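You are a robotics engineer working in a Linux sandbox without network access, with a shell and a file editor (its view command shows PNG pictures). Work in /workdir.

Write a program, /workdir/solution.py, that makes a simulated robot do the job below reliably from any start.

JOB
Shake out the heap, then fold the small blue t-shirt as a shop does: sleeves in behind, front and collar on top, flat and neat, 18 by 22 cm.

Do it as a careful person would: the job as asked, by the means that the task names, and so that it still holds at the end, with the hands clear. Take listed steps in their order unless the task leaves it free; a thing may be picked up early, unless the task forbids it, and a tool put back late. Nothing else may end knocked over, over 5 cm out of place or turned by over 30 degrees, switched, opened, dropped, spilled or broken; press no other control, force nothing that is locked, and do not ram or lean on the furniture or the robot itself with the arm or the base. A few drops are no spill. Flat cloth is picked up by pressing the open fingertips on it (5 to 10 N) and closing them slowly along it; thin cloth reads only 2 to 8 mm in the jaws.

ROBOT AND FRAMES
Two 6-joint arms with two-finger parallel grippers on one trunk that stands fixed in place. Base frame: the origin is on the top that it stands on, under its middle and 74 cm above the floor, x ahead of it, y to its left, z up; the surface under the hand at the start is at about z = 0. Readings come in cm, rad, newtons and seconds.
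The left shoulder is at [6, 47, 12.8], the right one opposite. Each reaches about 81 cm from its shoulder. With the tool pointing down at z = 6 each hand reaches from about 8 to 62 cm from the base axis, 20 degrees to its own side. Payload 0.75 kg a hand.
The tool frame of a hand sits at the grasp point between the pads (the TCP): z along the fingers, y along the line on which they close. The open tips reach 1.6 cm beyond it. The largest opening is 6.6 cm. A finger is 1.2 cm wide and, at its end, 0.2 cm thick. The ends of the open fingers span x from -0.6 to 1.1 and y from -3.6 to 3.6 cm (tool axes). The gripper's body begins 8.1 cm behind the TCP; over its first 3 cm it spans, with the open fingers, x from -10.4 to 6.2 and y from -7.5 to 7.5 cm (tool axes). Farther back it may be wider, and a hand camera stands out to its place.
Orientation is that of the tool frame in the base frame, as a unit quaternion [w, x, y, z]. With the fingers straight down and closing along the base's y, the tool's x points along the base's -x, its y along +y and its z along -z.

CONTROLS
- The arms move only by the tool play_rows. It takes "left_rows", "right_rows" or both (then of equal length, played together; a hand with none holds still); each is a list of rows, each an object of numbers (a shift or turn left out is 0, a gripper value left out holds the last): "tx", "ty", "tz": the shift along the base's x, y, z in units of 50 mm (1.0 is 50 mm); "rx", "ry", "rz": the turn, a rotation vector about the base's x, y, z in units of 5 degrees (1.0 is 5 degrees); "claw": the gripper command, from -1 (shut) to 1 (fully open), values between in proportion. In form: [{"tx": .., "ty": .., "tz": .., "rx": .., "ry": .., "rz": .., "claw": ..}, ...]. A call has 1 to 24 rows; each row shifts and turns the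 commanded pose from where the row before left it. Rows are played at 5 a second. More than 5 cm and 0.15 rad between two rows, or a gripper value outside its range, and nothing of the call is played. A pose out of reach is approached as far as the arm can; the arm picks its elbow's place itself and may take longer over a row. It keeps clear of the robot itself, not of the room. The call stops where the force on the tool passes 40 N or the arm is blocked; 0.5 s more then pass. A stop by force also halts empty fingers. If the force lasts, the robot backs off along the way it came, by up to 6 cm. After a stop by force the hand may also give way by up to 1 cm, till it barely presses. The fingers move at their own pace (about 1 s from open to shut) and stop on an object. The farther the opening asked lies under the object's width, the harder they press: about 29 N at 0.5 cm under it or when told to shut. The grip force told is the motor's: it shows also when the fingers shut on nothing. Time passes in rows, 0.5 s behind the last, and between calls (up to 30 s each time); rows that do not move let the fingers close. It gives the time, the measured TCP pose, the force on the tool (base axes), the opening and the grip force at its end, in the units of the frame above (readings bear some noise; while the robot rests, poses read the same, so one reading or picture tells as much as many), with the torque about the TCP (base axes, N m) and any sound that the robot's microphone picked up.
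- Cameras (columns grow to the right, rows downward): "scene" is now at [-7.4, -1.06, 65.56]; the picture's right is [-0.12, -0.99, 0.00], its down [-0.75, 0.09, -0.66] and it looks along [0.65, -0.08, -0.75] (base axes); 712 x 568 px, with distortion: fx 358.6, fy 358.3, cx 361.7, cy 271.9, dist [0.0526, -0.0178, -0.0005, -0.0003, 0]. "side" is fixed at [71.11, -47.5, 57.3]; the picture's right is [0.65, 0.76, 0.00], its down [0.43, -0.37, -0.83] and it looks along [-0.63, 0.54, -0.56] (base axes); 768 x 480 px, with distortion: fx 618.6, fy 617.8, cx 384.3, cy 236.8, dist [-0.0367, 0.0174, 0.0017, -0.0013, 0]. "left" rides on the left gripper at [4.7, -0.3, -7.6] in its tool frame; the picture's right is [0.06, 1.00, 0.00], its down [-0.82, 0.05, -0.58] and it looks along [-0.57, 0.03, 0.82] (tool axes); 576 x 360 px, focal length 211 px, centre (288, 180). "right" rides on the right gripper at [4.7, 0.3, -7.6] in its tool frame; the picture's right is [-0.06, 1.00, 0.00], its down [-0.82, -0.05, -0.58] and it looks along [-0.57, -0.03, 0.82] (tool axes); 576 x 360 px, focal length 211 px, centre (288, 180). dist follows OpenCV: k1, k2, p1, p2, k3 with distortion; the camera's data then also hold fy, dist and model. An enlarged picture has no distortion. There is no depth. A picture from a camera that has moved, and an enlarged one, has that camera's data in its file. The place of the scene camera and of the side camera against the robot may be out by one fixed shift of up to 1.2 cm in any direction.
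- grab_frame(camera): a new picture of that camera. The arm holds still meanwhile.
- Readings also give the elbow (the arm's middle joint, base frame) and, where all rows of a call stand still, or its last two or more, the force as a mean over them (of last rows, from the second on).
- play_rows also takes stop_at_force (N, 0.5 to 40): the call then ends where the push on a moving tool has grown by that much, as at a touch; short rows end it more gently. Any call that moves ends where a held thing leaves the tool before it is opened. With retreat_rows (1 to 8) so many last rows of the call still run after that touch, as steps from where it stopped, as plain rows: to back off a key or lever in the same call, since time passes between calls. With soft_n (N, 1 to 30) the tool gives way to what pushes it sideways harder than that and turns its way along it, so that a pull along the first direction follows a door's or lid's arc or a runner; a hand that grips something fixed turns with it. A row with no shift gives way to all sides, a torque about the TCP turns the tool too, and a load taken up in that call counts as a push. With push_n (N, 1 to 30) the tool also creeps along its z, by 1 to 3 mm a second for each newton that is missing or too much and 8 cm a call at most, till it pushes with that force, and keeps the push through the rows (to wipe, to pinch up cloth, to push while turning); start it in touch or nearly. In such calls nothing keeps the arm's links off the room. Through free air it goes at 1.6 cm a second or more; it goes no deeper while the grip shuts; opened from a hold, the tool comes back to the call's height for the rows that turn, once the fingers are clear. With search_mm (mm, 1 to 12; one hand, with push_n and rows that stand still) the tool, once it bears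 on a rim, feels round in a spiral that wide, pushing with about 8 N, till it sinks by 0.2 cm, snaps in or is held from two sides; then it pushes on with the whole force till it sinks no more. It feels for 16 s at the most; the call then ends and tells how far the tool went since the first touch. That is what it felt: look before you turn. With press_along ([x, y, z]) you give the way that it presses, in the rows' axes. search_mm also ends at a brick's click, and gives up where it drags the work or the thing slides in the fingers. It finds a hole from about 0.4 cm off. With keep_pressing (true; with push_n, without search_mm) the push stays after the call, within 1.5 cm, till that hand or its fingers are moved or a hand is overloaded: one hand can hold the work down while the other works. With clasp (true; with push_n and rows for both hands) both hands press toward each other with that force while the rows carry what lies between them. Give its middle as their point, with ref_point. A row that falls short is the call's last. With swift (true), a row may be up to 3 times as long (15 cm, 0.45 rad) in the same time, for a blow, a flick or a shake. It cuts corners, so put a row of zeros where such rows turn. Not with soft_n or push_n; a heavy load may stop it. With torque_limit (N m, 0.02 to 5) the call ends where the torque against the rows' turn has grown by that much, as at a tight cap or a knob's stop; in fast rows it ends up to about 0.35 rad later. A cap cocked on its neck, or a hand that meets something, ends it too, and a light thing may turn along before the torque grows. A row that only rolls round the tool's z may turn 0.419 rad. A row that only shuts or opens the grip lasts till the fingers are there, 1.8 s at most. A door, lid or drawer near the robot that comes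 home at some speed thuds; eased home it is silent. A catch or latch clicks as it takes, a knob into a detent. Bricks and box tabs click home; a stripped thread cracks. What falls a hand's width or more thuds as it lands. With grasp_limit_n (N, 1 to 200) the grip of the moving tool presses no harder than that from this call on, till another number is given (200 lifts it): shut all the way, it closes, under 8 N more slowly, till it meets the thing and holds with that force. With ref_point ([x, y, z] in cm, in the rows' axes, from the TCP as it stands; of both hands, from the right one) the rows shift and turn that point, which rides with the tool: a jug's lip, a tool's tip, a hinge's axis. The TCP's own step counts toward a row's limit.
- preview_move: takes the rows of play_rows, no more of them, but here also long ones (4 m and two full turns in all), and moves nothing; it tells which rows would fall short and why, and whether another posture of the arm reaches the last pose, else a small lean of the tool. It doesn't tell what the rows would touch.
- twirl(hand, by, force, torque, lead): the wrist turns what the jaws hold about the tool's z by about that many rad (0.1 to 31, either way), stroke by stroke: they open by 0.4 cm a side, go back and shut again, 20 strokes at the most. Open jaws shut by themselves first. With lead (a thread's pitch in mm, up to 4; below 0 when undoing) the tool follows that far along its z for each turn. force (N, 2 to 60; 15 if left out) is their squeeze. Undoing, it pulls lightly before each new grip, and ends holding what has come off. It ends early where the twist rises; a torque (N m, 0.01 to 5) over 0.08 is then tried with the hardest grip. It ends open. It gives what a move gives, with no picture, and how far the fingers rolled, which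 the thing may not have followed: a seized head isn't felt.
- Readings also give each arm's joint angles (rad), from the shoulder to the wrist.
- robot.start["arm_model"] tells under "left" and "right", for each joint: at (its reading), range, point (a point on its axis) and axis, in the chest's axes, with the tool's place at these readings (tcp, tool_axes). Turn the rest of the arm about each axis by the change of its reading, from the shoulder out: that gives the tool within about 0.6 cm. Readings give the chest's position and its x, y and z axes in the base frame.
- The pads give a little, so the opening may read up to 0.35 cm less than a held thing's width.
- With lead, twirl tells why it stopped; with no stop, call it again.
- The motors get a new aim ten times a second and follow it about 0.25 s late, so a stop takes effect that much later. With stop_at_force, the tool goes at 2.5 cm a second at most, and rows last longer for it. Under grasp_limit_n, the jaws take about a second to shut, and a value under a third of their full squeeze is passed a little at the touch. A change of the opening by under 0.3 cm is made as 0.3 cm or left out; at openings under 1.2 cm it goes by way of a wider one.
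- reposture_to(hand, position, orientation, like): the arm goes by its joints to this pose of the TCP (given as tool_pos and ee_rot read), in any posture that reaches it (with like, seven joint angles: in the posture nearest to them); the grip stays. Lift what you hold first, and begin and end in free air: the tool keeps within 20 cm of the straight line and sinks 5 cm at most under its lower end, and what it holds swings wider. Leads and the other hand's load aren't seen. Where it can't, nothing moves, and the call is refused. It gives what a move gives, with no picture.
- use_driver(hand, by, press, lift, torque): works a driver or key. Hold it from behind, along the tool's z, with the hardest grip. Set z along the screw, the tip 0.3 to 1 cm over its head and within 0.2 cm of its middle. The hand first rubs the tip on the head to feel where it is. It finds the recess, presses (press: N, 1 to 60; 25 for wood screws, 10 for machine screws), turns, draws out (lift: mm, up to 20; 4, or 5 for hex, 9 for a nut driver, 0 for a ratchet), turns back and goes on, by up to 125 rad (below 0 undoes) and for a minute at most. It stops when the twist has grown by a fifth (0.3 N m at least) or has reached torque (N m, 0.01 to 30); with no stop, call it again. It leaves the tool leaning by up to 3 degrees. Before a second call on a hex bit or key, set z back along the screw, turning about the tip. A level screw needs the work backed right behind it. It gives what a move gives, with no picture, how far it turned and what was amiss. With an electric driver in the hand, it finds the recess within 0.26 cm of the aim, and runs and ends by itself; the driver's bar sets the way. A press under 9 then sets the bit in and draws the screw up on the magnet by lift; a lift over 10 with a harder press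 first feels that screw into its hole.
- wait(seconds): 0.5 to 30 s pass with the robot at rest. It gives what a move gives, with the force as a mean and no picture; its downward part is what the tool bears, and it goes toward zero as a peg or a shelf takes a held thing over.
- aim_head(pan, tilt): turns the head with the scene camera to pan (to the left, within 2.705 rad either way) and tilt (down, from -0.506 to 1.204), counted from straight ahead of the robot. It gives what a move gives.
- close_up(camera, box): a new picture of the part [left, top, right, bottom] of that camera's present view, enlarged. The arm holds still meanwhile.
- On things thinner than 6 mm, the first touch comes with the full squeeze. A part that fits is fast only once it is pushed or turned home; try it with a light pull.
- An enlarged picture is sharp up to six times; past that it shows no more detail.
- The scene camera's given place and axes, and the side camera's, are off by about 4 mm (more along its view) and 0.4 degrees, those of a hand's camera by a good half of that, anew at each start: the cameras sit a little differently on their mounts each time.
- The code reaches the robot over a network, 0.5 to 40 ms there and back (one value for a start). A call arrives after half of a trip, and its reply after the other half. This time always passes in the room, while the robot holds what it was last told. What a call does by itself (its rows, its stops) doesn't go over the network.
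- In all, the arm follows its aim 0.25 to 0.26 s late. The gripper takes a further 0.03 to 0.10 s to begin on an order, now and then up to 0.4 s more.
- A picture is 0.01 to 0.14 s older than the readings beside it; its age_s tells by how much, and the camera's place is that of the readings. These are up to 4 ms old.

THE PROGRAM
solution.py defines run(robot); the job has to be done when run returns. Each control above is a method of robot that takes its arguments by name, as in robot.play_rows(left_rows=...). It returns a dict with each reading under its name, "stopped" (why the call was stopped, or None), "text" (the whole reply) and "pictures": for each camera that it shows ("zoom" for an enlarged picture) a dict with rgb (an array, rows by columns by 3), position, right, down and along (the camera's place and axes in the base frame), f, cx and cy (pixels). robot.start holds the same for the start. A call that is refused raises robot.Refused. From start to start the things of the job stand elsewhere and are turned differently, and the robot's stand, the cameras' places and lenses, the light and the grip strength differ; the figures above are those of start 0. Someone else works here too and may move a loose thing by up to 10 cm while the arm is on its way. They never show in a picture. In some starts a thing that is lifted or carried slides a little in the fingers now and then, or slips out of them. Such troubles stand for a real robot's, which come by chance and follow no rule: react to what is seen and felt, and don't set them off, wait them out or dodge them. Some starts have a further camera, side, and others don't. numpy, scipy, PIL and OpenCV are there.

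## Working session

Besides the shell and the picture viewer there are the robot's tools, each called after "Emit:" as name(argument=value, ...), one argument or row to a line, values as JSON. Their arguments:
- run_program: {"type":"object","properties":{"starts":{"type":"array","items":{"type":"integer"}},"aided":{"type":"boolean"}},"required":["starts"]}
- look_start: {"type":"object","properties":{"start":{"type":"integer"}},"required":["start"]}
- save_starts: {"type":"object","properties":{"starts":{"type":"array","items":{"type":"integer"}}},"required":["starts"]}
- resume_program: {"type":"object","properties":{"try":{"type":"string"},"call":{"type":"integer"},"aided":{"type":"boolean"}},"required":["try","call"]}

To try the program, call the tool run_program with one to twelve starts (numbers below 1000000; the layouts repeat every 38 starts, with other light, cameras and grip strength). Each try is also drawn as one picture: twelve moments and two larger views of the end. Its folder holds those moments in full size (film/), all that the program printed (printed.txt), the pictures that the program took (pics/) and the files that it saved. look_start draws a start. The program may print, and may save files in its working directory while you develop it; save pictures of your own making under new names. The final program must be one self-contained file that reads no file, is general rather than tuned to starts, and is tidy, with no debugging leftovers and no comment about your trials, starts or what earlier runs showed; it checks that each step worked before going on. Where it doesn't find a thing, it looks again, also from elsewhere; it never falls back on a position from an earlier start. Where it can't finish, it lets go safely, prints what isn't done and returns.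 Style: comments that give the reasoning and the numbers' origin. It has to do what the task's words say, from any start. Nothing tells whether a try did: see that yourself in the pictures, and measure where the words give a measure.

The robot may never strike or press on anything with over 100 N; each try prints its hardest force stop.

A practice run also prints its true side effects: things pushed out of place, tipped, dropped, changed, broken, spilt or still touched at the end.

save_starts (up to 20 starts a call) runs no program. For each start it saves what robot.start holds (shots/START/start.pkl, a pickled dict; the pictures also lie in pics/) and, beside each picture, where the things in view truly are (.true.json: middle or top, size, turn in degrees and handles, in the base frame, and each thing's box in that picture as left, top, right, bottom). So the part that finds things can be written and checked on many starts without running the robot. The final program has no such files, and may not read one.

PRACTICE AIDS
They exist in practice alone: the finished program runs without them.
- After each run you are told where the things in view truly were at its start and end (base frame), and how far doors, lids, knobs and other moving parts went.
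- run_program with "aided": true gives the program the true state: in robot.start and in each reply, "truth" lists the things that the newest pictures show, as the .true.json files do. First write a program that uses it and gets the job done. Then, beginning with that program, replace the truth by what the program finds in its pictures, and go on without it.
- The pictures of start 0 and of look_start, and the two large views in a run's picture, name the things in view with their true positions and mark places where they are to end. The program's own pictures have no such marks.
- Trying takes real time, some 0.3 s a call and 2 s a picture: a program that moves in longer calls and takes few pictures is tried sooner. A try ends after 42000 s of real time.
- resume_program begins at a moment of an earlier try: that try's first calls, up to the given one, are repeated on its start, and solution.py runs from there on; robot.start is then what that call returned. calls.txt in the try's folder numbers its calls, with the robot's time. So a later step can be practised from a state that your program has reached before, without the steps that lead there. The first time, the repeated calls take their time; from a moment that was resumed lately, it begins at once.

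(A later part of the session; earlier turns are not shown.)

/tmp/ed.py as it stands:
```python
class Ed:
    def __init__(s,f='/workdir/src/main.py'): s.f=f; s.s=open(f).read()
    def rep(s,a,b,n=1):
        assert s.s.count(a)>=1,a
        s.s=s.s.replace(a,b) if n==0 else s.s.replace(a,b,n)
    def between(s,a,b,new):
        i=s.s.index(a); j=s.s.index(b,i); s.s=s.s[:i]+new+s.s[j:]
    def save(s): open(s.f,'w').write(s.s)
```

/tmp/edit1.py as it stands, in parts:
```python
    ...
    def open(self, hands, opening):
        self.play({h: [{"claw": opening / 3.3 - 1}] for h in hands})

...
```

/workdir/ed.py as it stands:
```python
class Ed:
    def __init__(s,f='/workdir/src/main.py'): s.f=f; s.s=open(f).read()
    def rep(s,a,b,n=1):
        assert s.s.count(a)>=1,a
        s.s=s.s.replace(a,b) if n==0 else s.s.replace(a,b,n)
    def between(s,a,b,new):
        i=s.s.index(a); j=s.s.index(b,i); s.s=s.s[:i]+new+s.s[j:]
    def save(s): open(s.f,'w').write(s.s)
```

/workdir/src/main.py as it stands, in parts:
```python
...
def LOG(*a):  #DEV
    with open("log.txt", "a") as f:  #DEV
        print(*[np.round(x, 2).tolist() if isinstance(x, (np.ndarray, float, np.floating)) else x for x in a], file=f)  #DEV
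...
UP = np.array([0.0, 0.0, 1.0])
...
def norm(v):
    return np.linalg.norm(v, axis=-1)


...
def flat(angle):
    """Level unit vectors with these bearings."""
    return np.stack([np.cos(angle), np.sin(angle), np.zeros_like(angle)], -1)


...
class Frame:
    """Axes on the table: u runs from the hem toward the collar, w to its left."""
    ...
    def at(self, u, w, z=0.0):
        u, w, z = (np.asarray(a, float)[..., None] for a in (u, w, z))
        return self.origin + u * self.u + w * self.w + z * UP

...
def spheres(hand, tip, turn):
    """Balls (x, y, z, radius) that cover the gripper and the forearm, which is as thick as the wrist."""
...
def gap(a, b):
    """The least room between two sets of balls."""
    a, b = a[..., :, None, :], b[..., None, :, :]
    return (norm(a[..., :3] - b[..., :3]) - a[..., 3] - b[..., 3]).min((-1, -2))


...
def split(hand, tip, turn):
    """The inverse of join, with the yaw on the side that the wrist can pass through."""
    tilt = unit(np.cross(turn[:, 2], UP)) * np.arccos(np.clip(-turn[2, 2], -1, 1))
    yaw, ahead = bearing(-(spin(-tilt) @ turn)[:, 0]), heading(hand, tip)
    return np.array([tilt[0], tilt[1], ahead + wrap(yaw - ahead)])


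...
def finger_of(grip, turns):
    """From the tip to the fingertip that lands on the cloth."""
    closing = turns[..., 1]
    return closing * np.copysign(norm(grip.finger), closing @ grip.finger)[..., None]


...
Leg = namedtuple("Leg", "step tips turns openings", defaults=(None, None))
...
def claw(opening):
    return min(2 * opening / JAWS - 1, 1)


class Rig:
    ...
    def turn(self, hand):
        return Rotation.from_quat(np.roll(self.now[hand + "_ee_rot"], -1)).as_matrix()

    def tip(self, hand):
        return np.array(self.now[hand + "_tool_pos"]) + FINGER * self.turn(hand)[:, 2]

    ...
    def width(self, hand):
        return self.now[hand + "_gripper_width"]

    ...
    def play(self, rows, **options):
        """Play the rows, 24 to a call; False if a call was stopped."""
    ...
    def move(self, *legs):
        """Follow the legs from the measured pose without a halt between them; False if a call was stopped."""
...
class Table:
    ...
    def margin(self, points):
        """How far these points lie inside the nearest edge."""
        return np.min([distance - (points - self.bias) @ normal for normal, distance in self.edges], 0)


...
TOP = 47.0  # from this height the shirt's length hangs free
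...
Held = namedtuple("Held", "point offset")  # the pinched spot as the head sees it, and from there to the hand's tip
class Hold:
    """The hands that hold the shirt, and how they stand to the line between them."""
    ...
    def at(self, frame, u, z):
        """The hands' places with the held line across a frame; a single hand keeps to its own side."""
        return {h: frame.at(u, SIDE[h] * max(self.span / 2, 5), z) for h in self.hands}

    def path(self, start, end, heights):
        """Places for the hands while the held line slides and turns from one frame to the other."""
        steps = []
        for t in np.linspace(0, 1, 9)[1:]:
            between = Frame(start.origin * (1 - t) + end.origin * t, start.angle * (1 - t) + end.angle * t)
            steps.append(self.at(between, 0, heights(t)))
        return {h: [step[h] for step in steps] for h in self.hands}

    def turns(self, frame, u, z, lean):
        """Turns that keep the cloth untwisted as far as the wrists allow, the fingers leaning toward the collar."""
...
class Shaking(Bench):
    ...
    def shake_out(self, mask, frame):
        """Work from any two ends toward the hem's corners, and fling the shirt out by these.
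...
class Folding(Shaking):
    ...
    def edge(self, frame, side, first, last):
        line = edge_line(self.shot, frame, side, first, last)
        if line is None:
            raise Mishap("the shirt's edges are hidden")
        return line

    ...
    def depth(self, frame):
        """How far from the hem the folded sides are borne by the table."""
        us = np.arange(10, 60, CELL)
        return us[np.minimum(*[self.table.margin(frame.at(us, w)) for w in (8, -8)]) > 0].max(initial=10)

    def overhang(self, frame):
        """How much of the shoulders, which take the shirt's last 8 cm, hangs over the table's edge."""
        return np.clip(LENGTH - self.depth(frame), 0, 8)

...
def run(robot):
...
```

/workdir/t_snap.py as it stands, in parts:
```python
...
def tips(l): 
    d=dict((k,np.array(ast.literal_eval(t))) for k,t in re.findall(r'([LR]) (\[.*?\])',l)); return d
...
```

```bash
cd /workdir && cat > t_rel.py <<'EOF'
import glob,re,ast,numpy as np
def parse(l): return {k:(np.array(ast.literal_eval(t)),np.array(ast.literal_eval(f))) for k,t,f in re.findall(r'([LR]) (\[.*?\]) F(\[.*?\])',l)}
out=[]; big=[]
for f in sorted(glob.glob('runs/01[6-9]_start*/log.txt')):
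    L=[l for l in open(f).read().split('\n') if 'pic ' not in l and not l.startswith(('  to','     |','realign','look'))]
    ctx=''
    for i,l in enumerate(L):
        if not l.startswith('  ['): ctx=l[:14]
        if l.startswith('across'):
            a,b=parse(L[i+1]),parse(L[i+2])
            if 'rows=1 ' not in L[i+2]: a,b=parse(L[i+2]),parse(L[i+3])
            for k in a:
                if k in b: out.append((a[k][0][2],a[k][1][2],b[k][1][2]))
        for k,(p,F) in parse(l).items():
            if np.linalg.norm(F)>17: big.append((round(float(np.linalg.norm(F))),f[5:18],ctx,re.search(r'rows=\d+',l).group(),k,p.tolist(),F.tolist()))
out=np.array(sorted(out)); print(len(out)); print(out[:14].round(1).tolist()); print(np.percentile(out,[10,50,90,100],axis=0).round(1))
for b in sorted(big,reverse=True)[:24]: print(*b)
EOF
python3 t_rel.py
```

```text
92
[[1.4, 13.0, 0.4], [1.6, 1.6, 0.9], [1.8, 1.1, 8.0], [1.8, 1.5, 0.5], [1.8, 1.5, 1.2], [1.8, 1.6, 1.0], [1.8, 2.5, 14.5], [1.9, 1.6, 6.9], [1.9, 2.1, 13.0], [1.9, 2.4, 0.7], [2.0, 1.1, 1.2], [2.0, 1.2, 1.3], [2.0, 1.8, 1.0], [2.0, 2.0, 1.5]]
[[ 1.9  0.9  0.6]
 [ 2.4  1.5  1.3]
 [ 2.9  2.2  2.3]
 [ 3.2 13.  14.5]]
26 019_start1010 replan True rows=5 L [10.4, 26.1, 0.0] [-2.3, 6.2, 24.8]
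23 018_start414/ hang span 27.9 rows=1 R [7.9, -14.6, 1.1] [8.2, -10.6, 18.9]
22 018_start417/ replan True rows=5 L [11.3, 15.3, -0.0] [0.1, 4.9, 21.2]
21 019_start1010   turns {'left rows=5 L [22.6, 11.4, 0.1] [-4.7, 7.7, 19.3]
20 019_start1010   turns {'righ rows=5 R [16.7, -9.0, -0.3] [-3.9, -9.3, 17.2]
19 018_start440/ hang span 30.4 rows=1 R [8.2, -15.6, 1.3] [5.9, -8.7, 15.7]
```

```bash
cd /workdir && python3 - <<'EOF'
import numpy as np,cv2,glob
from PIL import Image
def g(run,n,k='zoom'):
    im=Image.open(f'runs/{run}/pics/{n:03d}_{k}.png').convert('RGB'); im.thumbnail((470,400)); c=Image.new('RGB',(470,400)); c.paste(im); a=np.array(c); cv2.putText(a,f'{run[9:]} {n}',(5,20),0,.6,(255,255,0),2); return a
r1=[g('019_start1010',70),g('019_start1010',87),g('019_start1010',376),g('019_start1010',389)]
r2=[g('018_start440',101),g('018_start440',118),g('018_start440',133),g('018_start440',145)]
r3=[g('018_start478',72),g('018_start478',89),g('018_start478',105),g('018_start478',127)]
Image.fromarray(np.vstack([np.hstack(r) for r in (r1,r2,r3)])).save('v/lump.png')
EOF
ls runs/019_start1010/pics/ | grep side | head -3; ls runs/018_start440/pics/ runs/018_start478/pics/ | grep "side.png"; grep -v "pic " runs/019_start1010/log.txt | awk '/^== fold/{p=1} p{print} /^MISHAP/{if(p)exit}' | cut -c1-170
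```

```text
000_side.json
000_side.png
000_side.png
171_side.png
000_side.png
== fold
collar []
pinch {'left': [33.1, 17.0], 'right': [9.6, 16.8]} cost 0
  turns {'left': [0.0, -0.0, -2.0], 'right': [17.0, 16.0, 133.0]}
  to [33.09, 17.02, 4.0] [10.71, 16.31, 4.0]
  [65] t=79.2 rows=11 stop=None L [33.4, 17.0, 4.6] F[1.1, -0.6, 0.3] w3.27 g0.1 R [11.2, 15.7, 3.9] F[1.0, 1.2, 1.6] w3.27 g0.1
realign left [33.09, 17.02, 0.0] [-0.4, -0.4, 0.0] 0.88
realign right [9.59, 16.82, 0.0] [1.8, -2.2, 0.0] 0.9
  to [32.69, 16.62, 0.7] [12.51, 14.11, 0.7]
  [69] t=81.1 rows=3 stop=None L [32.6, 16.7, 0.7] F[0.0, -1.4, 1.6] w3.27 g0.0 R [12.0, 14.0, -0.4] F[0.3, 1.9, 1.7] w2.95 g0.1
  [70] t=84.7 rows=5 stop=None L [32.7, 16.3, 0.3] F[2.5, -4.2, 11.6] w0.2 g17.1 R [12.3, 14.4, -0.4] F[-0.5, -2.8, 6.7] w0.23 g16.8
  to [10.8, 3.52, 3.19] [30.03, 4.67, 3.48]
  [71] t=86.7 rows=7 stop=None R [10.7, 3.2, 1.2] F[2.1, 4.9, -2.2] w0.2 g16.2 L [29.7, 5.6, 2.9] F[-2.7, 4.4, 1.2] w0.2 g16.2
fold goal [9.1, 0.01] spare 6.85
  to [29.52, 1.14, 2.68] [10.8, 3.52, 1.39]
  [73] t=88.2 rows=4 stop=None L [29.8, 1.0, 2.6] F[-2.4, 5.9, 0.8] w0.2 g16.7 R [10.9, 3.1, 1.1] F[0.4, 0.5, -2.4] w0.2 g16.5
fold goal [9.1, 0.01] spare 2.66
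  to [29.62, -3.5, 2.68] [10.8, 3.52, 1.39]
  [75] t=89.7 rows=4 stop=None L [29.6, -3.4, 2.5] F[-4.1, 7.9, -1.0] w0.2 g16.6 R [10.8, 3.4, 1.5] F[-0.1, -0.9, -2.6] w0.2 g15.7
  [76] t=90.6 rows=1 stop=None L [29.5, -3.5, 2.5] F[0.4, -0.1, 1.0] w2.0 g0.2 R [10.8, 3.5, 1.7] F[-0.4, -1.5, -2.7] w2.0 g0.1
  to [27.0, 35.0, 19.0] [27.0, -35.0, 19.0]
  [77] t=94.6 rows=17 stop=None L [27.2, 34.2, 19.5] F[2.1, -1.7, 0.3] w2.0 g0.1 R [26.9, -34.3, 20.3] F[-0.5, 0.6, -2.7] w2.0 g0.1
place [5.5, 0.0, 0.0] 3305.14 bias [0.1, -1.4, 0.0]
look area 639.0 fish 0.0
side done: width 22.17 stray 4.33 lines [11.42, -0.02] [-12.58, 0.12]
MISHAP the side did not stay folded
```

View /workdir/v/lump.png

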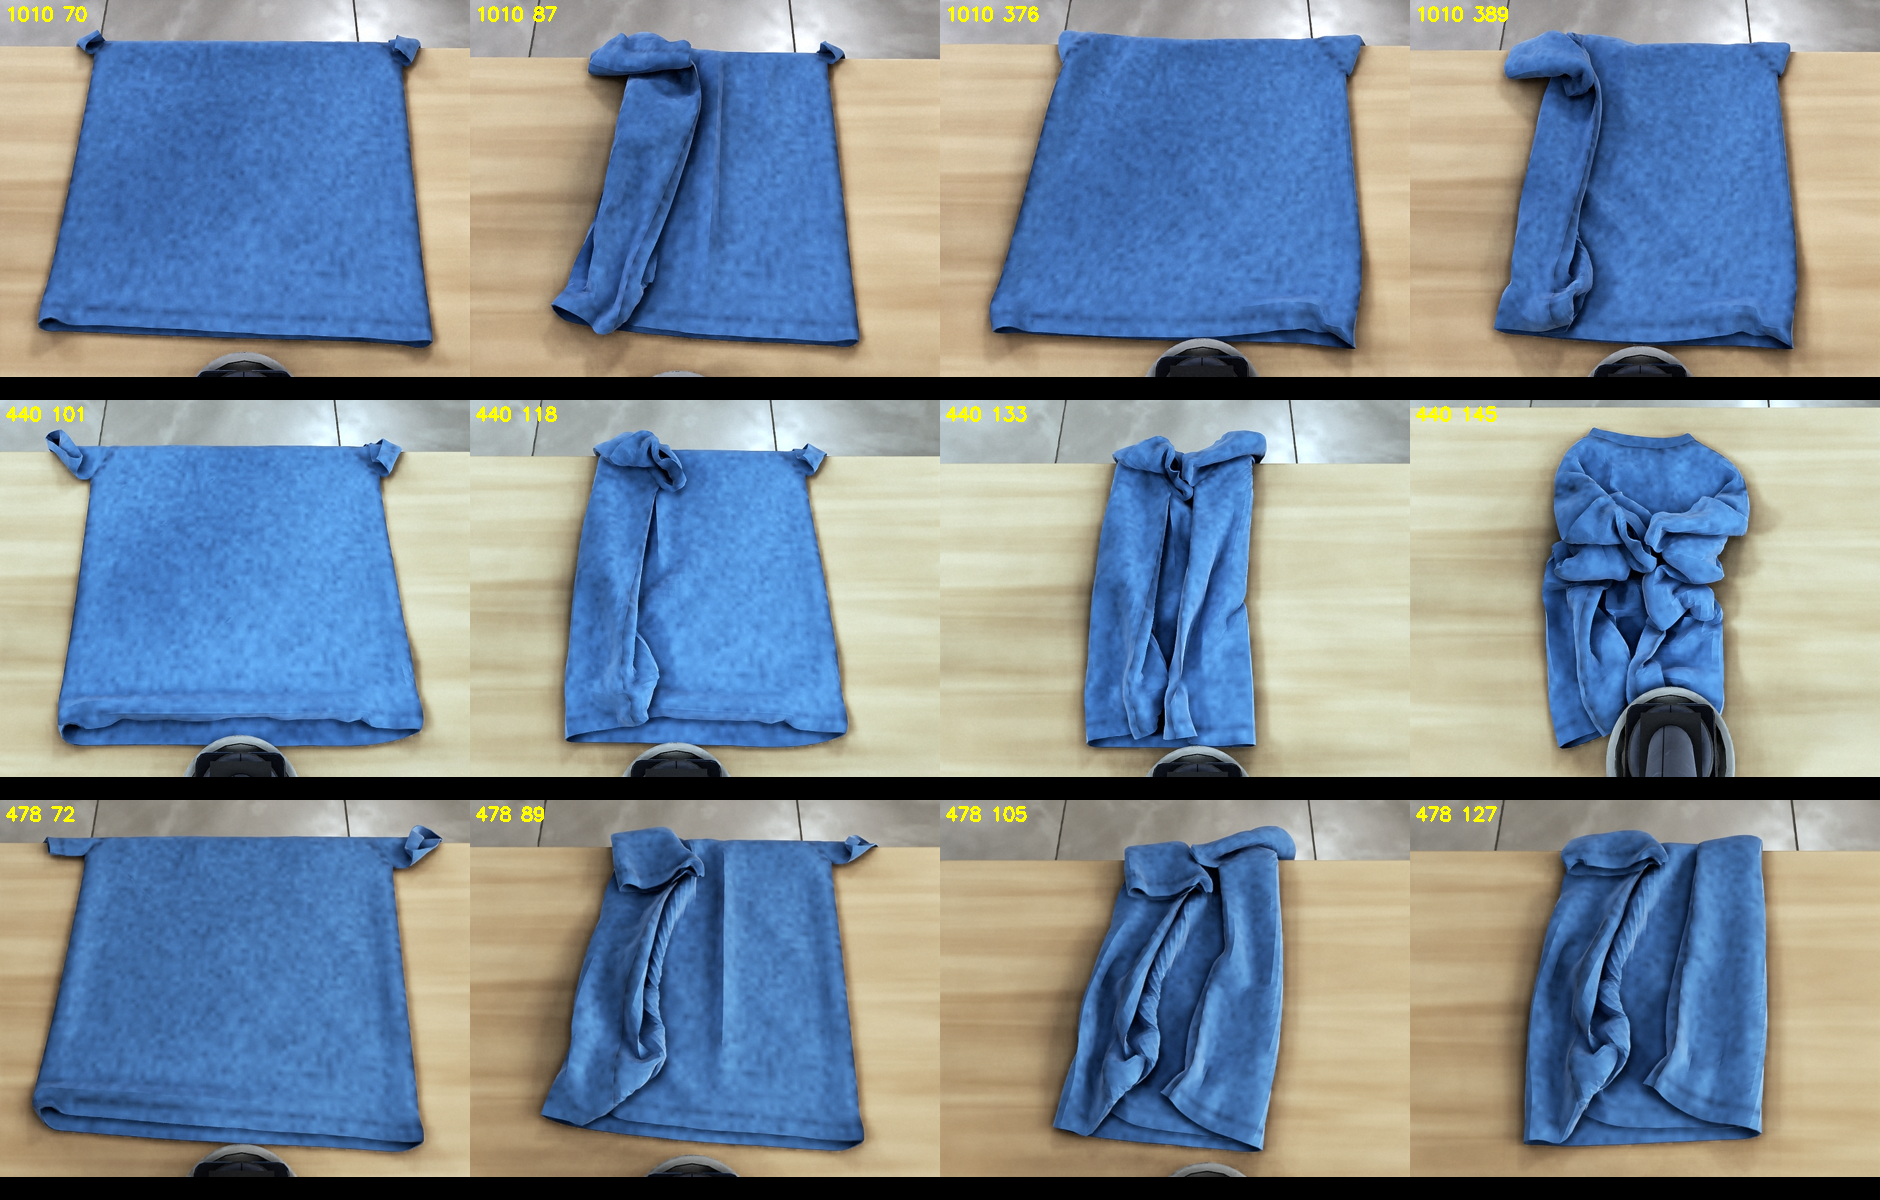

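```bash
cd /workdir && cp src/main.py src/main_019.py && python3 - <<'EOF'
from ed import Ed
e=Ed()
e.rep('''        if shut:
            self.play({h: [{"claw": claw(max(opening, self.width(h) + 1.5))}] for h in shut})
''','''        if shut:
            # The lower fingertip of a leaned hand sinks as it opens, and is to stay above the 1.2 cm of folded cloth.
            sinks = {h: opening / 2 * abs(self.turn(h)[2, 1]) for h in shut}
            lifts = {h: float(np.clip(1.2 + sinks[h] - self.tip(h)[2], 0, sinks[h])) for h in shut}
            first = max(lifts.values()) > 0.3
            self.play({h: [{"tz": lifts[h] / 5}] * first + [{"claw": claw(max(opening, self.width(h) + 1.5))}]
                       for h in shut})
''')
e.rep('''                return {h: Held(rig.tip(h) + finger_of(aims[h], turns[h]) - shifts[h], errors[h] + rig.tip(h)[2] * UP)
                        for h in grips}''','''                return {h: Held(rig.tip(h) + finger_of(aims[h], turns[h]) - shifts[h],
                                errors[h] + max(rig.tip(h)[2], 0) * UP) for h in grips}''')
e.rep('''        self.span, self.height = norm(left - right), (left[2] + right[2]) / 2
''','''        self.span = self.pinched = norm(left - right)  # pinched stays; span grows as the cloth is pulled taut
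        self.height = (left[2] + right[2]) / 2
''')
e.rep('''        self.mishaps = 0  # since the last fling
''','''        self.mishaps = 0  # since the last fling
        self.turned_up = 0.0  # by how much the spread shirt is shortened at its hem
''')
e.between('''        place = self.place
        hold.span += 0.5''','''    def shake_out(self''','''        rig, place = self.rig, self.place
        taut = norm(rig.tip("left") - rig.tip("right"))
        hold.span = min(hold.span, taut) + 0.5
        self.flings, self.mishaps = self.flings + 1, 0
        # Out by the shirt's length, then down at 45 degrees, on which cloth is laid without being dragged or heaped.
        rig.move(Leg(13, hold.at(place, 45, TOP), hold.turns(place, 45, TOP, 0.7)),
                 Leg(9, hold.at(place, 33, 36)),
                 Leg(6, hold.at(place, 13, 12.5), hold.turns(place, 2, 1.3, 0.65)),
                 Leg(4, hold.at(place, 2, 1.3)))
        # A stretched hem would snap aside like a rubber band, as one hand always lets go a little before the other.
        hold.span = max(hold.pinched + 0.5, taut - 1.5)
        if norm(rig.tip("left") - rig.tip("right")) > hold.span + 1.5:
            rig.move(Leg(1.5, hold.at(place, 2, 1.6)))
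        # Cuffs that hang over the table's edge cannot be pinched. Then the hem is drawn on and up till it nearly
        # touches the post, which brings in 7.5 cm of cloth, and that slack is turned up onto the back.
        self.turned_up = 7.5 if self.table.margin(place.at(CUFF, 0)) < 0 else 0.0
        if self.turned_up:
            LOG("TURNUP")  #DEV
            rig.move(Leg(3, hold.at(place, -2, 10), hold.turns(place, -2, 10, 0.3)),
                     Leg(2.5, hold.at(place, 3, 6)), Leg(2.5, hold.at(place, 8, 1.8), hold.turns(place, 8, 1.8, 0)))

''')
e.rep('''# The shirt's measures when flat. From the hem, its armpits are at 26 and its cuffs' tips at 32, 24 off the middle.
BODY, LENGTH = 31.5, 43.5''','''# The shirt's measures when flat. From the hem, its armpits are at 26 and its cuffs' tips at CUFF, 24 off the middle.
BODY, LENGTH, CUFF = 31.5, 43.5, 32.0''')
e.rep('((1.5, 15, -1), (32, 23, 1), (32, -4, 1), (40, 7.5, 1))','((1.5, 15, -1), (CUFF, 23, 1), (CUFF, -4, 1), (40, 7.5, 1))')
e.rep('((32, 23, 1), (LENGTH, 8, 6))','((CUFF, 23, 1), (LENGTH, 8, 6))')
e.rep('frame.at(min(32, self.depth(frame)), side','frame.at(min(CUFF - self.turned_up, self.depth(frame)), side')
e.rep('''        """How much of the shoulders, which take the shirt's last 8 cm, hangs over the table's edge."""
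        return np.clip(LENGTH - self.depth(frame), 0, 8)''','''        """How much of the spread shirt hangs over the table's edge."""
        return max(LENGTH - self.turned_up - self.depth(frame), 0)''')
e.rep('slack, overhang = 0, LENGTH - self.depth(frame)','slack, overhang = 0, self.overhang(frame)')
e.rep('''            slack = LENGTH - 0.5 - length
''','''            slack = LENGTH - 0.5 - length  # with what is turned up, since the collar will land that far beyond it
''')
e.save()
EOF
grep -n "overhang" src/main.py | cut -c1-150; awk 'length>120 && !/#DEV/' src/main.py; python3 - <<'EOF'
import sys,numpy as np
sys.path.insert(0,'src'); import main as M
for yl,yr,span in ((-85,95,28.8),(-85,-85,28.8),(95,95,28.8),(-85,95,25),(0,0,25)):
    h=M.Hold.__new__(M.Hold); h.hands=['left','right']; h.span=span; h.yaws={'left':np.radians(yl),'right':np.radians(yr)}
    pl=M.Frame((5.5,0),0); o=[]
    for a in ((2,1.3,.65),(-2,10,.3),(8,1.8,0)):
        T=h.turns(pl,*a); tips=h.at(pl,*a[:2])
        o.append([(np.degrees(M.split(k,tips[k],T[k])).round().astype(int).tolist(),float(M.gap(M.spheres(k,tips[k],T[k]),M.FIXTURES).round(1))) for k in T])
    print(yl,yr,span); [print('   ',x) for x in o]
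EOF
```

```text
1114:    def overhang(self, frame):
1143:        strip = np.array([WIDE - 1.4, 0.055 - 0.005 * self.overhang(frame)])
1184:        for h, height, onward, lean in ((near, 1.8, 0.0, 0.6), (far, 2.4, 0.9 - 0.4 * self.overhang(frame), 0.0)):
1233:        slack, overhang = 0, self.overhang(frame)
1234:        if overhang > 1:  # the outer fingertip needs table beyond the shoulder
1235:            length = self.haul_in(frame, width, overhang + 1.5)
-85 95 28.8
    [([-18, -36, -99], 3.8), ([11, -36, 112], 2.9)]
    [([-8, -17, -84], 2.8), ([8, -9, 94], 3.1)]
    [([0, 0, -85], 10.3), ([0, 0, 95], 9.1)]
-85 -85 28.8
    [([-18, -36, -99], 3.8), ([0, -29, -10], 4.1)]
    [([-8, -17, -84], 2.8), ([0, -17, -3], 3.6)]
    [([0, 0, -85], 10.3), ([0, 0, -20], 11.1)]
95 95 28.8
    [([0, -29, 10], 4.1), ([11, -36, 112], 2.9)]
    [([0, -17, 3], 3.6), ([8, -9, 94], 3.1)]
    [([0, 0, 20], 11.1), ([0, 0, 95], 9.1)]
-85 95 25
    [([-26, -37, -97], 3.6), ([18, -36, 109], 2.3)]
    [([-8, -9, -84], 2.4), ([17, -17, 92], 2.6)]
    [([0, 0, -85], 9.5), ([0, 0, 95], 8.4)]
0 0 25
    [([-7, -37, 3], 2.8), ([7, -37, -3], 2.8)]
    [([-8, -17, 1], 3.3), ([8, -17, -1], 3.3)]
    [([0, 0, 0], 10.4), ([0, 0, 0], 10.4)]
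```

```bash
cd /workdir && wc -l src/main.py && cat src/variants.py && cat build.py && ls runs | tail -15
```

```text
1355 src/main.py

"""build.py [final]: src/main.py (+ src/variants.py) -> solution.py"""
import sys
s=open('/workdir/src/main.py').read()
if len(sys.argv)>1:
    s=''.join(l for l in s.splitlines(True) if not l.rstrip().endswith('#DEV'))
else:
    s+='\nVARIANTS = '+repr(open('/workdir/src/variants.py').read())+'\n'
open('/workdir/solution.py','w').write(s)
018_start455
018_start458
018_start478
019_start1000
019_start1001
019_start1002
019_start1003
019_start1004
019_start1005
019_start1006
019_start1007
019_start1008
019_start1009
019_start1010
019_start1011
```

```bash
cd /workdir && sed -n 1,420p src/main.py
```

```text
"""Shake out a heaped T-shirt and fold it as a shop does: sleeves behind, front and collar on top, 18 by 22 cm.

1. Two free ends of the heap are lifted and shaken. The cloth is drawn out over the table, and one hand at a time
   moves on to the end farthest from the other, till the hem shows. Held by the hem's corners with its print toward
   the robot, the shirt is flung out and settles flat on its face, the collar away from the robot.
2. Each side goes onto the back with its sleeve. Then the shoulders are carried over onto the hem, which halves the
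   length and turns the front and the collar up.
3. The package is patted flat and measured. If it is not right, it is shaken out and folded anew.

Lengths are in cm, angles in rad and places in the base frame, unless said otherwise.
"""
from collections import namedtuple

import cv2
import numpy as np
from scipy import ndimage
from scipy.spatial.transform import Rotation

V = {}  #DEV
def LOG(*a):  #DEV
    with open("log.txt", "a") as f:  #DEV
        print(*[np.round(x, 2).tolist() if isinstance(x, (np.ndarray, float, np.floating)) else x for x in a], file=f)  #DEV
# The shirt's measures when flat. From the hem, its armpits are at 26 and its cuffs' tips at CUFF, 24 off the middle.
BODY, LENGTH, CUFF = 31.5, 43.5, 32.0
WIDE, LONG = 18.0, 22.0  # the package asked for
REDO_TILL, GIVE_UP = 480, 740  # s; one round of shaking out and folding takes about 170

HANDS = ("left", "right")
SIDE = {"left": 1, "right": -1}
HAND = {1: "left", -1: "right"}
UP = np.array([0.0, 0.0, 1.0])


class Mishap(Exception):
    """A step did not work; the hands let go and the shirt is looked at afresh."""


# ---------------------------------------------------------------- geometry

def norm(v):
    return np.linalg.norm(v, axis=-1)


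def unit(v):
    return v / np.maximum(norm(v), 1e-9)[..., None]


def wrap(angle):
    return (angle + np.pi) % (2 * np.pi) - np.pi


def bearing(v):
    return np.arctan2(v[..., 1], v[..., 0])


def flat(angle):
    """Level unit vectors with these bearings."""
    return np.stack([np.cos(angle), np.sin(angle), np.zeros_like(angle)], -1)


def level(point, z):
    """The point put at height z."""
    return np.array([point[0], point[1], z], float)


def spin(vectors):
    """The matrices of these rotation vectors."""
    vectors = np.asarray(vectors, float)
    return Rotation.from_rotvec(vectors.reshape(-1, 3)).as_matrix().reshape(vectors.shape + (3,))


def turns_between(matrices):
    """The rotation vectors that lead from each matrix to the next."""
    return Rotation.from_matrix(matrices[1:] @ matrices[:-1].transpose(0, 2, 1)).as_rotvec()


def mesh(*axes):
    return np.meshgrid(*axes, indexing="ij")


def lattice(xs, ys):
    """The points of a level grid at z = 0."""
    return np.stack(mesh(xs, ys, [0.0]), -1)[:, :, 0]


def arch(start, end, rise):
    """Places along half an ellipse whose height is that share of its length."""
    t = np.linspace(0, np.pi, 13)[1:, None]
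    return start + (end - start) * (1 - np.cos(t)) / 2 + rise * norm(end - start) * np.sin(t) * UP


class Frame:
    """Axes on the table: u runs from the hem toward the collar, w to its left."""

    def __init__(self, origin, angle):
        self.origin, self.angle = level(origin, 0), float(angle)
        self.u, self.w = flat(self.angle), flat(self.angle + np.pi / 2)

    def at(self, u, w, z=0.0):
        u, w, z = (np.asarray(a, float)[..., None] for a in (u, w, z))
        return self.origin + u * self.u + w * self.w + z * UP

    def of(self, points):
        return (points - self.origin) @ self.u, (points - self.origin) @ self.w


# ---------------------------------------------------------------- the arms

# Both hands work close to each other, to the post and to the end of their reach, so poses are chosen on a light
# model of the arms. A pose is a tip (the point between the fingertips) and a turn (the tool's axes as columns).
# The shoulders and the fingers' length beyond the TCP are the data sheet's, the links' lengths the arm model's.
SHOULDER = {h: np.array([6.0, 47.0 * SIDE[h], 12.8]) for h in HANDS}
UPPER, FORE, WRIST, FINGER = 30.6, 30.0, 20.0, 1.6
DOWN = np.diag([-1.0, 1.0, -1.0])  # the turn with the fingers straight down, closing along y
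# Balls (x, y, z, radius) in tool axes from the tip: the fingers, the data sheet's gripper body, camera and wrist.
GRIPPER = np.array([[0, 0, -1.6, 1.2], [0, 0, -4.6, 2.6], [0, -2.5, -7.6, 2.5], [0, 2.5, -7.6, 2.5],
                    [0, -5.2, -11.4, 2.8], [0, 5.2, -11.4, 2.8], [0, 0, -11.6, 4], [-7.6, 0, -12.6, 3.6],
                    [4.2, 0, -10.6, 2.4], [0, 0, -16.6, 3.8], [0, 0, -21.6, 3.8]])
# Balls round the post, which rises from the origin toward the head, and round the arms' two mounts.
FIXTURES = np.array([[0, 0, 2, 5.5], [-0.8, 0, 8, 3.7], [-2, 0, 14, 3.6], [-3.3, 0, 20, 3.6], [-4.6, 0, 26, 3.6],
                     [-6, 0, 32, 3.6], [6, 47, 5, 9.5], [6, -47, 5, 9.5]])
SLACK = 1.2  # how far a hand may be from where it is read; twice that is kept between the two arms


def heading(hand, tip):
    return bearing(tip - SHOULDER[hand])


def posture(hand, tip, turn):
    """(how far a pose lies beyond the joints' ranges, the elbow's place)."""
    def along(a, b):
        return (a * b).sum(-1)

    wrist = tip - (WRIST + FINGER) * turn[..., 2] - SHOULDER[hand]
    far, out = norm(wrist), flat(bearing(wrist))
    span = np.clip(far, 8, UPPER + FORE - 0.01)
    upper = np.arccos(wrist[..., 2] / far) - np.arccos((UPPER**2 + span**2 - FORE**2) / (2 * UPPER * span))
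    elbow = UPPER * (np.sin(upper)[..., None] * out + np.cos(upper)[..., None] * UP)
    fore, across = unit(wrist - elbow), np.cross(UP, out)
    pitch = np.arccos(np.clip(along(fore, turn[..., 2]), -1, 1))
    twist = np.arctan2(along(across, turn[..., 2]), along(np.cross(across, fore), turn[..., 2]))
    roll = np.arctan2(along(fore, turn[..., 1]), -along(fore, turn[..., 0]))
    # The limits lie a little inside the arm model's ranges, and clear of a straight elbow or wrist.
    beyond = [(far - (UPPER + FORE - SLACK)) / WRIST, (14 - far) / WRIST, upper - 1.35, pitch - 2.1, 0.25 - pitch,
              abs(twist) - 2.0, abs(roll) - 2.5]
    return np.maximum(beyond, 0).sum(0), SHOULDER[hand] + elbow


def spheres(hand, tip, turn):
    """Balls (x, y, z, radius) that cover the gripper and the forearm, which is as thick as the wrist."""
    centres = np.asarray(tip)[..., None, :] + GRIPPER[:, :3] @ np.swapaxes(turn, -1, -2)
    wrist, elbow = centres[..., -1:, :], posture(hand, tip, turn)[1][..., None, :]
    centres = np.concatenate([centres, wrist + np.linspace(1 / 6, 1, 6)[:, None] * (elbow - wrist)], -2)
    radii = np.broadcast_to(np.r_[GRIPPER[:, 3], [GRIPPER[-1, 3]] * 6][:, None], centres.shape[:-1] + (1,))
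    return np.concatenate([centres, radii], -1)


def gap(a, b):
    """The least room between two sets of balls."""
    a, b = a[..., :, None, :], b[..., None, :, :]
    return (norm(a[..., :3] - b[..., :3]) - a[..., 3] - b[..., 3]).min((-1, -2))


def join(angles):
    """The tool's turn from (tilt about x, tilt about y, yaw)."""
    angles = np.asarray(angles, float)
    return spin(angles * [1, 1, 0]) @ spin(angles * UP) @ DOWN


def split(hand, tip, turn):
    """The inverse of join, with the yaw on the side that the wrist can pass through."""
    tilt = unit(np.cross(turn[:, 2], UP)) * np.arccos(np.clip(-turn[2, 2], -1, 1))
    yaw, ahead = bearing(-(spin(-tilt) @ turn)[:, 0]), heading(hand, tip)
    return np.array([tilt[0], tilt[1], ahead + wrap(yaw - ahead)])


def within_reach(hand, tips, angles):
    """The turns for a path, each leaned in the arm's plane as little as its reach needs."""
    ahead, leans = heading(hand, tips), np.arange(-0.9, 1.5, 0.03)
    angles = np.c_[angles[:, :2], ahead + np.clip(angles[:, 2] - ahead, -2.4, 2.4)]  # inside the roll's limit
    turns = spin(flat(ahead - np.pi / 2)[:, None] * leans[:, None]) @ join(angles)[:, None]
    best = np.argmin(50 * posture(hand, tips[:, None], turns)[0] + abs(leans), 1)
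    return turns[np.arange(len(tips)), best]


def best_turns(options, obstacles=FIXTURES, shy=0.0):
    """(cost, turns) of the cheapest poses that are in reach and clear; options: hand -> (tip, turns, costs).

    shy: the cost of coming within 3 cm of an obstacle, for each cm squared.
    """
    kept = []
    for hand, (tip, turns, costs) in options.items():
        balls = spheres(hand, tip, turns)
        room = gap(balls, obstacles)
        costs = costs + shy * np.maximum(3 - room, 0)**2
        fine = (posture(hand, tip, turns)[0] == 0) & (room > SLACK)
        fine &= (balls[:, 2:, 2] - balls[:, 2:, 3]).min(1) > 1  # only the fingers come down to the table
        order = np.flatnonzero(fine)[np.argsort(costs[fine])][:250]
        if not len(order):
            return np.inf, None
        kept.append((costs[order], turns[order], balls[order]))
    if len(kept) == 1:
        return kept[0][0][0], dict.fromkeys(options, kept[0][1][0])
    best, (costs, turns, balls) = (np.inf, None), kept[1]
    for cost, turn, own in zip(*kept[0]):
        if cost + costs[0] >= best[0]:
            break
        free = np.flatnonzero(gap(balls, own) > 2 * SLACK)
        if len(free) and cost + costs[free[0]] < best[0]:
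            best = cost + costs[free[0]], dict(zip(options, (turn, turns[free[0]])))
    return best


# point: between the fingertips; closing: the bearing of the line on which they close; inward: where more cloth
# lies, for a second try; finger: from point to the fingertip whose place matters; later: the roll still to come.
Grip = namedtuple("Grip", "point closing inward opening finger later", defaults=(np.zeros(3), 0.0))


def tip_grip(corner, depth, opening):
    """The fingers stand astride a pointed end."""
    return Grip(corner.point + depth * corner.inward, bearing(corner.inward) + np.pi / 2, corner.inward, opening)


def edge_grip(edge, across, depth, inward, later=0.0):
    """One fingertip lands on the cloth, depth inside its edge, the other on the table just beyond it."""
    opening = depth + SLACK
    return Grip(edge + (depth - opening / 2) * across, bearing(across), unit(inward), opening,
                opening / 2 * across, later)


def finger_of(grip, turns):
    """From the tip to the fingertip that lands on the cloth."""
    closing = turns[..., 1]
    return closing * np.copysign(norm(grip.finger), closing @ grip.finger)[..., None]


def spot_of(grip, turns):
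    """The tip's place on the table that brings this fingertip to its spot, however the hand is turned."""
    return (grip.point + grip.finger - finger_of(grip, turns)) * [1, 1, 0]


def plan_pinch(grips, obstacles):
    """(cost, turns) for pinching: both fingertips level, so the tool leans only about the closing line."""
    options = {}
    for hand, grip in grips.items():
        yaw, lean = (a.ravel() for a in mesh(np.radians(np.arange(0, 360, 15)), np.radians(np.arange(-48, 49, 4))))
        off = wrap(2 * yaw) / 2
        yaw = yaw + grip.closing + np.pi / 2
        turns = join(yaw[:, None] * UP) @ spin(lean[:, None] * [0, 1, 0])
        roll = wrap(yaw - heading(hand, grip.point))
        # Upright fingers matter most, then the closing line, least the wrist's room to roll now and later.
        costs = 1.5 * lean**2 + 0.6 * off**2 + 0.03 * roll**2 + 0.06 * (roll + grip.later)**2
        # Near its shoulder the soft arm tips in its own plane under a push, which would raise one fingertip.
        radial = (grip.point - SHOULDER[hand]) * [1, 1, 0]
        costs += 2 * (turns[..., 1] @ unit(radial))**2 * np.clip((36 - norm(radial)) / 8, 0, 1)
        spots = spot_of(grip, turns)
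        high = posture(hand, spots + 4 * UP, turns)[0] == 0  # the hand must also be able to hover there
        options[hand] = spots[high], turns[high], costs[high]
    return best_turns(options, obstacles)


def plan_carry(tips, wishes, shy=0.0):
    """Turns near the wished ones for holding cloth at these places."""
    steps = np.stack([a.ravel() for a in mesh(*[np.arange(-0.9, 0.91, 0.15)] * 2, np.arange(-1.2, 1.21, 0.3))], -1)
    changes, costs = join(steps) @ DOWN, steps**2 @ [1, 1, 0.5]
    return best_turns({h: (tips[h], changes @ wishes[h], costs) for h in tips}, shy=shy)[1] or wishes


# A stretch of a move. step: cm a row; tips: a place or a list of places for each hand; turns, openings: at its end.
Leg = namedtuple("Leg", "step tips turns openings", defaults=(None, None))
FAST = 4.6  # just under the 5 cm of a plain row
FREE = 8.0  # empty hands in free air take swift rows
SAMPLES = 61  # places worked out along a stretch
ROW = ("tx", "ty", "tz", "rx", "ry", "rz")  # in units of 5 cm and 5 degrees
JAWS = 6.6  # the largest opening


def claw(opening):
    return min(2 * opening / JAWS - 1, 1)


class Rig:
    """The robot, steered by the place of the fingertips."""

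    def __init__(self, robot):
        self.robot, self.now = robot, dict(robot.start)
        self.bias = np.zeros(3)  # from where the scene camera sees a thing to where the hands find it
        self.n = 0  #DEV

    def turn(self, hand):
        return Rotation.from_quat(np.roll(self.now[hand + "_ee_rot"], -1)).as_matrix()

    def tip(self, hand):
        return np.array(self.now[hand + "_tool_pos"]) + FINGER * self.turn(hand)[:, 2]

    def balls(self, hand):
        return spheres(hand, self.tip(hand), self.turn(hand))

    def width(self, hand):
        return self.now[hand + "_gripper_width"]

    def holds(self, hand):
        """Empty jaws shut to 0, while a single layer keeps them 0.3 mm open and a bunch up to 18."""
        return 0.02 < self.width(hand) < 1.8 and self.now[hand + "_gripper_force"] > 1

    def play(self, rows, **options):
        """Play the rows, 24 to a call; False if a call was stopped."""
        for first in range(0, len(next(iter(rows.values()))), 24):
            part = {h + "_rows": r[first:first + 24] for h, r in rows.items()}
            self.now.update(self.robot.play_rows(**part, **options))
            self.n += 1; r = self.now  #DEV
            LOG(f"  [{self.n}] t={r['t']} rows={len(next(iter(rows.values())))} stop={r['stopped']}", *[f"{h[0].upper()} {np.round(self.tip(h), 1).tolist()} F{r[h + '_contact_force']} w{r[h + '_gripper_width']} g{r[h + '_gripper_force']}" for h in rows])  #DEV
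            for line in r["text"].split("\n"):  #DEV
                if not line.startswith(("t:", "left_", "right_", "chest", "head pan", "left joints", "right joints")): LOG("     |", line)  #DEV
            if self.now["stopped"]:
                return False
        return True

    def apart(self, tips, angles):
        """The turns along a stretch. Its places are bent aside where an arm would near the other or the post."""
        inner = np.minimum(6 - abs(np.linspace(-6, 6, SAMPLES)), 1)  # the stretch's ends stay as planned

        def shove(room):
            # A moving arm trails its aim, so it gets 3 cm of room, except near an end that was planned with less.
            lack = np.maximum(np.minimum(3.0, min(room[0], room[-1]) + 2 * inner) - room, 0)
            return (ndimage.gaussian_filter1d(ndimage.maximum_filter1d(lack, 15), 3) * inner)[:, None]

        for tries in range(4, -1, -1):
            turns = {h: within_reach(h, tips[h], angles[h]) for h in tips}
            poses = {h: (tips[h], turns[h]) if h in tips else (self.tip(h), self.turn(h)) for h in HANDS}
            balls = {h: spheres(h, *poses[h]) for h in HANDS}
            away = shove(gap(balls["left"], balls["right"])) * unit((poses["left"][0] - poses["right"][0]) * [1, 1, 0])
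            bends = {h: SIDE[h] * away / len(tips) + shove(gap(balls[h], FIXTURES)) * flat(0.0) for h in tips}
            if not tries or max(abs(bend).max() for bend in bends.values()) < 0.2:
                return turns
            tips.update({h: tips[h] + bends[h] for h in tips})

    def move(self, *legs):
        """Follow the legs from the measured pose without a halt between them; False if a call was stopped."""
        hands, swift = list(legs[0].tips), any(leg.step > FAST for leg in legs)
        rows = {h: [] for h in hands}
        pose = {h: (self.tip(h), self.turn(h)) for h in hands}
        aim = {h: split(h, *pose[h]) for h in hands}
        t = np.linspace(0, 1, SAMPLES)
        for leg in legs:
            tips, angles, paths, effort = {}, {}, {}, 0
            for h in hands:
                marks = np.vstack([pose[h][0], leg.tips[h]])
                tips[h] = np.stack([np.interp(t, np.linspace(0, 1, len(marks)), m) for m in marks.T], -1)
                start, aim[h] = aim[h], split(h, tips[h][-1], leg.turns[h]) if leg.turns else aim[h]
                angles[h] = start + t[:, None] * (aim[h] - start)
            # The hands keep step: rows are spaced by whichever shifts or turns more (the limits allow 0.03 rad a cm).
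            for h, turns in self.apart(tips, angles).items():
                turns[0] = pose[h][1]
                paths[h], pose[h] = (tips[h] - FINGER * turns[..., 2], turns), (tips[h][-1], turns[-1])
                effort = np.maximum(effort, np.maximum(norm(np.diff(tips[h], axis=0)) / leg.step,
                                                       norm(turns_between(turns)) / (0.03 * max(leg.step, FAST))))
            effort = np.r_[0, np.cumsum(effort + 1e-6)]
            stops = np.interp(np.linspace(0, effort[-1], int(effort[-1] + 0.9) + 1), effort, np.arange(SAMPLES))
            stops = np.unique(np.r_[np.round(stops), SAMPLES - 1].astype(int))
            moves = {h: np.c_[np.diff(p[stops], axis=0), turns_between(r[stops])] for h, (p, r) in paths.items()}
            # What still passes a row's limit (5 cm and 0.15 rad, three times that if swift) is cut up.
            parts = np.max([np.maximum(norm(m[:, :3]) / 4.99, norm(m[:, 3:]) / 0.149) for m in moves.values()], 0)
            parts = np.maximum(np.ceil(parts / (3 if swift else 1)), 1).astype(int)
            for h, m in moves.items():
                for step in np.repeat(m / parts[:, None], parts, 0):
                    row = dict(zip(ROW, (np.r_[step[:3], np.degrees(step[3:])] / 5).tolist()))
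                    rows[h].append({**row, "claw": claw(leg.openings[h])} if leg.openings else row)
        LOG("  to", *[pose[h][0] for h in hands])  #DEV
        return self.play(rows, swift=swift)

    def release(self, hands, opening=3.0):
        """Open shut jaws, but not fully: wide fingers would push the cloth beside them."""
        shut = [h for h in hands if self.width(h) < 1.8 or self.now[h + "_gripper_force"] > 3]
        if shut:
            # The lower fingertip of a leaned hand sinks as it opens, and is to stay above the 1.2 cm of folded cloth.
            sinks = {h: opening / 2 * abs(self.turn(h)[2, 1]) for h in shut}
            lifts = {h: float(np.clip(1.2 + sinks[h] - self.tip(h)[2], 0, sinks[h])) for h in shut}
            first = max(lifts.values()) > 0.3
            self.play({h: [{"tz": lifts[h] / 5}] * first + [{"claw": claw(max(opening, self.width(h) + 1.5))}]
                       for h in shut})

    def press(self, hands, force, rows, shut=False):
        """Let the fingertips creep down for so many rows till they press; then shut them along the cloth if asked."""
        grip = {"grasp_limit_n": 18} if shut else {}  # holds the shirt's weight many times over, even in the fling
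        self.play({h: [{"tz": 0}] * rows + [{"claw": -1}] * shut for h in hands},
                  push_n=force, press_along=[0, 0, -1], **grip)

    def wait(self, seconds):
        self.now.update(self.robot.wait(seconds=seconds))
        self.n += 1  #DEV

    def plan(self, grips):
        """(cost, turns) for these grips, clear of an arm that has none; the turns are None if there is no way."""
        return plan_pinch(grips, np.vstack([FIXTURES] + [self.balls(h) for h in HANDS if h not in grips]))

    def head(self, pan, tilt):
        self.now.update(self.robot.aim_head(pan=pan, tilt=tilt))
        self.n += 1  #DEV

    def picture(self, camera="scene"):
        """A picture with the robot's own parts blacked out, so that they count as neither cloth nor table."""
        reply = self.robot.grab_frame(camera=camera)
        self.n += 1; LOG(f"  [{self.n}] pic", camera, reply.get("truth", "") if camera == "scene" else "")  #DEV
        shot = dict(reply["pictures"][camera])
        shot["rgb"] = rgb = np.array(shot["rgb"], np.uint8, order="C")
        if camera == "scene":
            shot["position"] = self.bias + shot["position"]
            for ball in np.vstack([self.balls(h)[1:] for h in HANDS]):
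                depth = (ball[:3] - shot["position"]) @ shot["along"]
                centre = tuple(int(c) for c in project(shot, ball[:3]))
                cv2.circle(rgb, centre, int(shot["f"] * (ball[3] + 0.5) / max(depth, 5)), (0, 0, 0), -1)
        else:
            half = self.width(camera) / 2 * self.turn(camera)[:, 1]
            for side in (1, -1):
                # A finger's outline in its own hand's camera, in pixels from its tip.
                outline = np.array([[-6, -7], [120, 22], [400, 45], [400, 300], [45, 300]]) * [side, 1]
                end = project(shot, self.tip(camera) + side * half)
                cv2.fillPoly(rgb, [(end + outline).astype(np.int32)], (0, 0, 0))
        return shot
```

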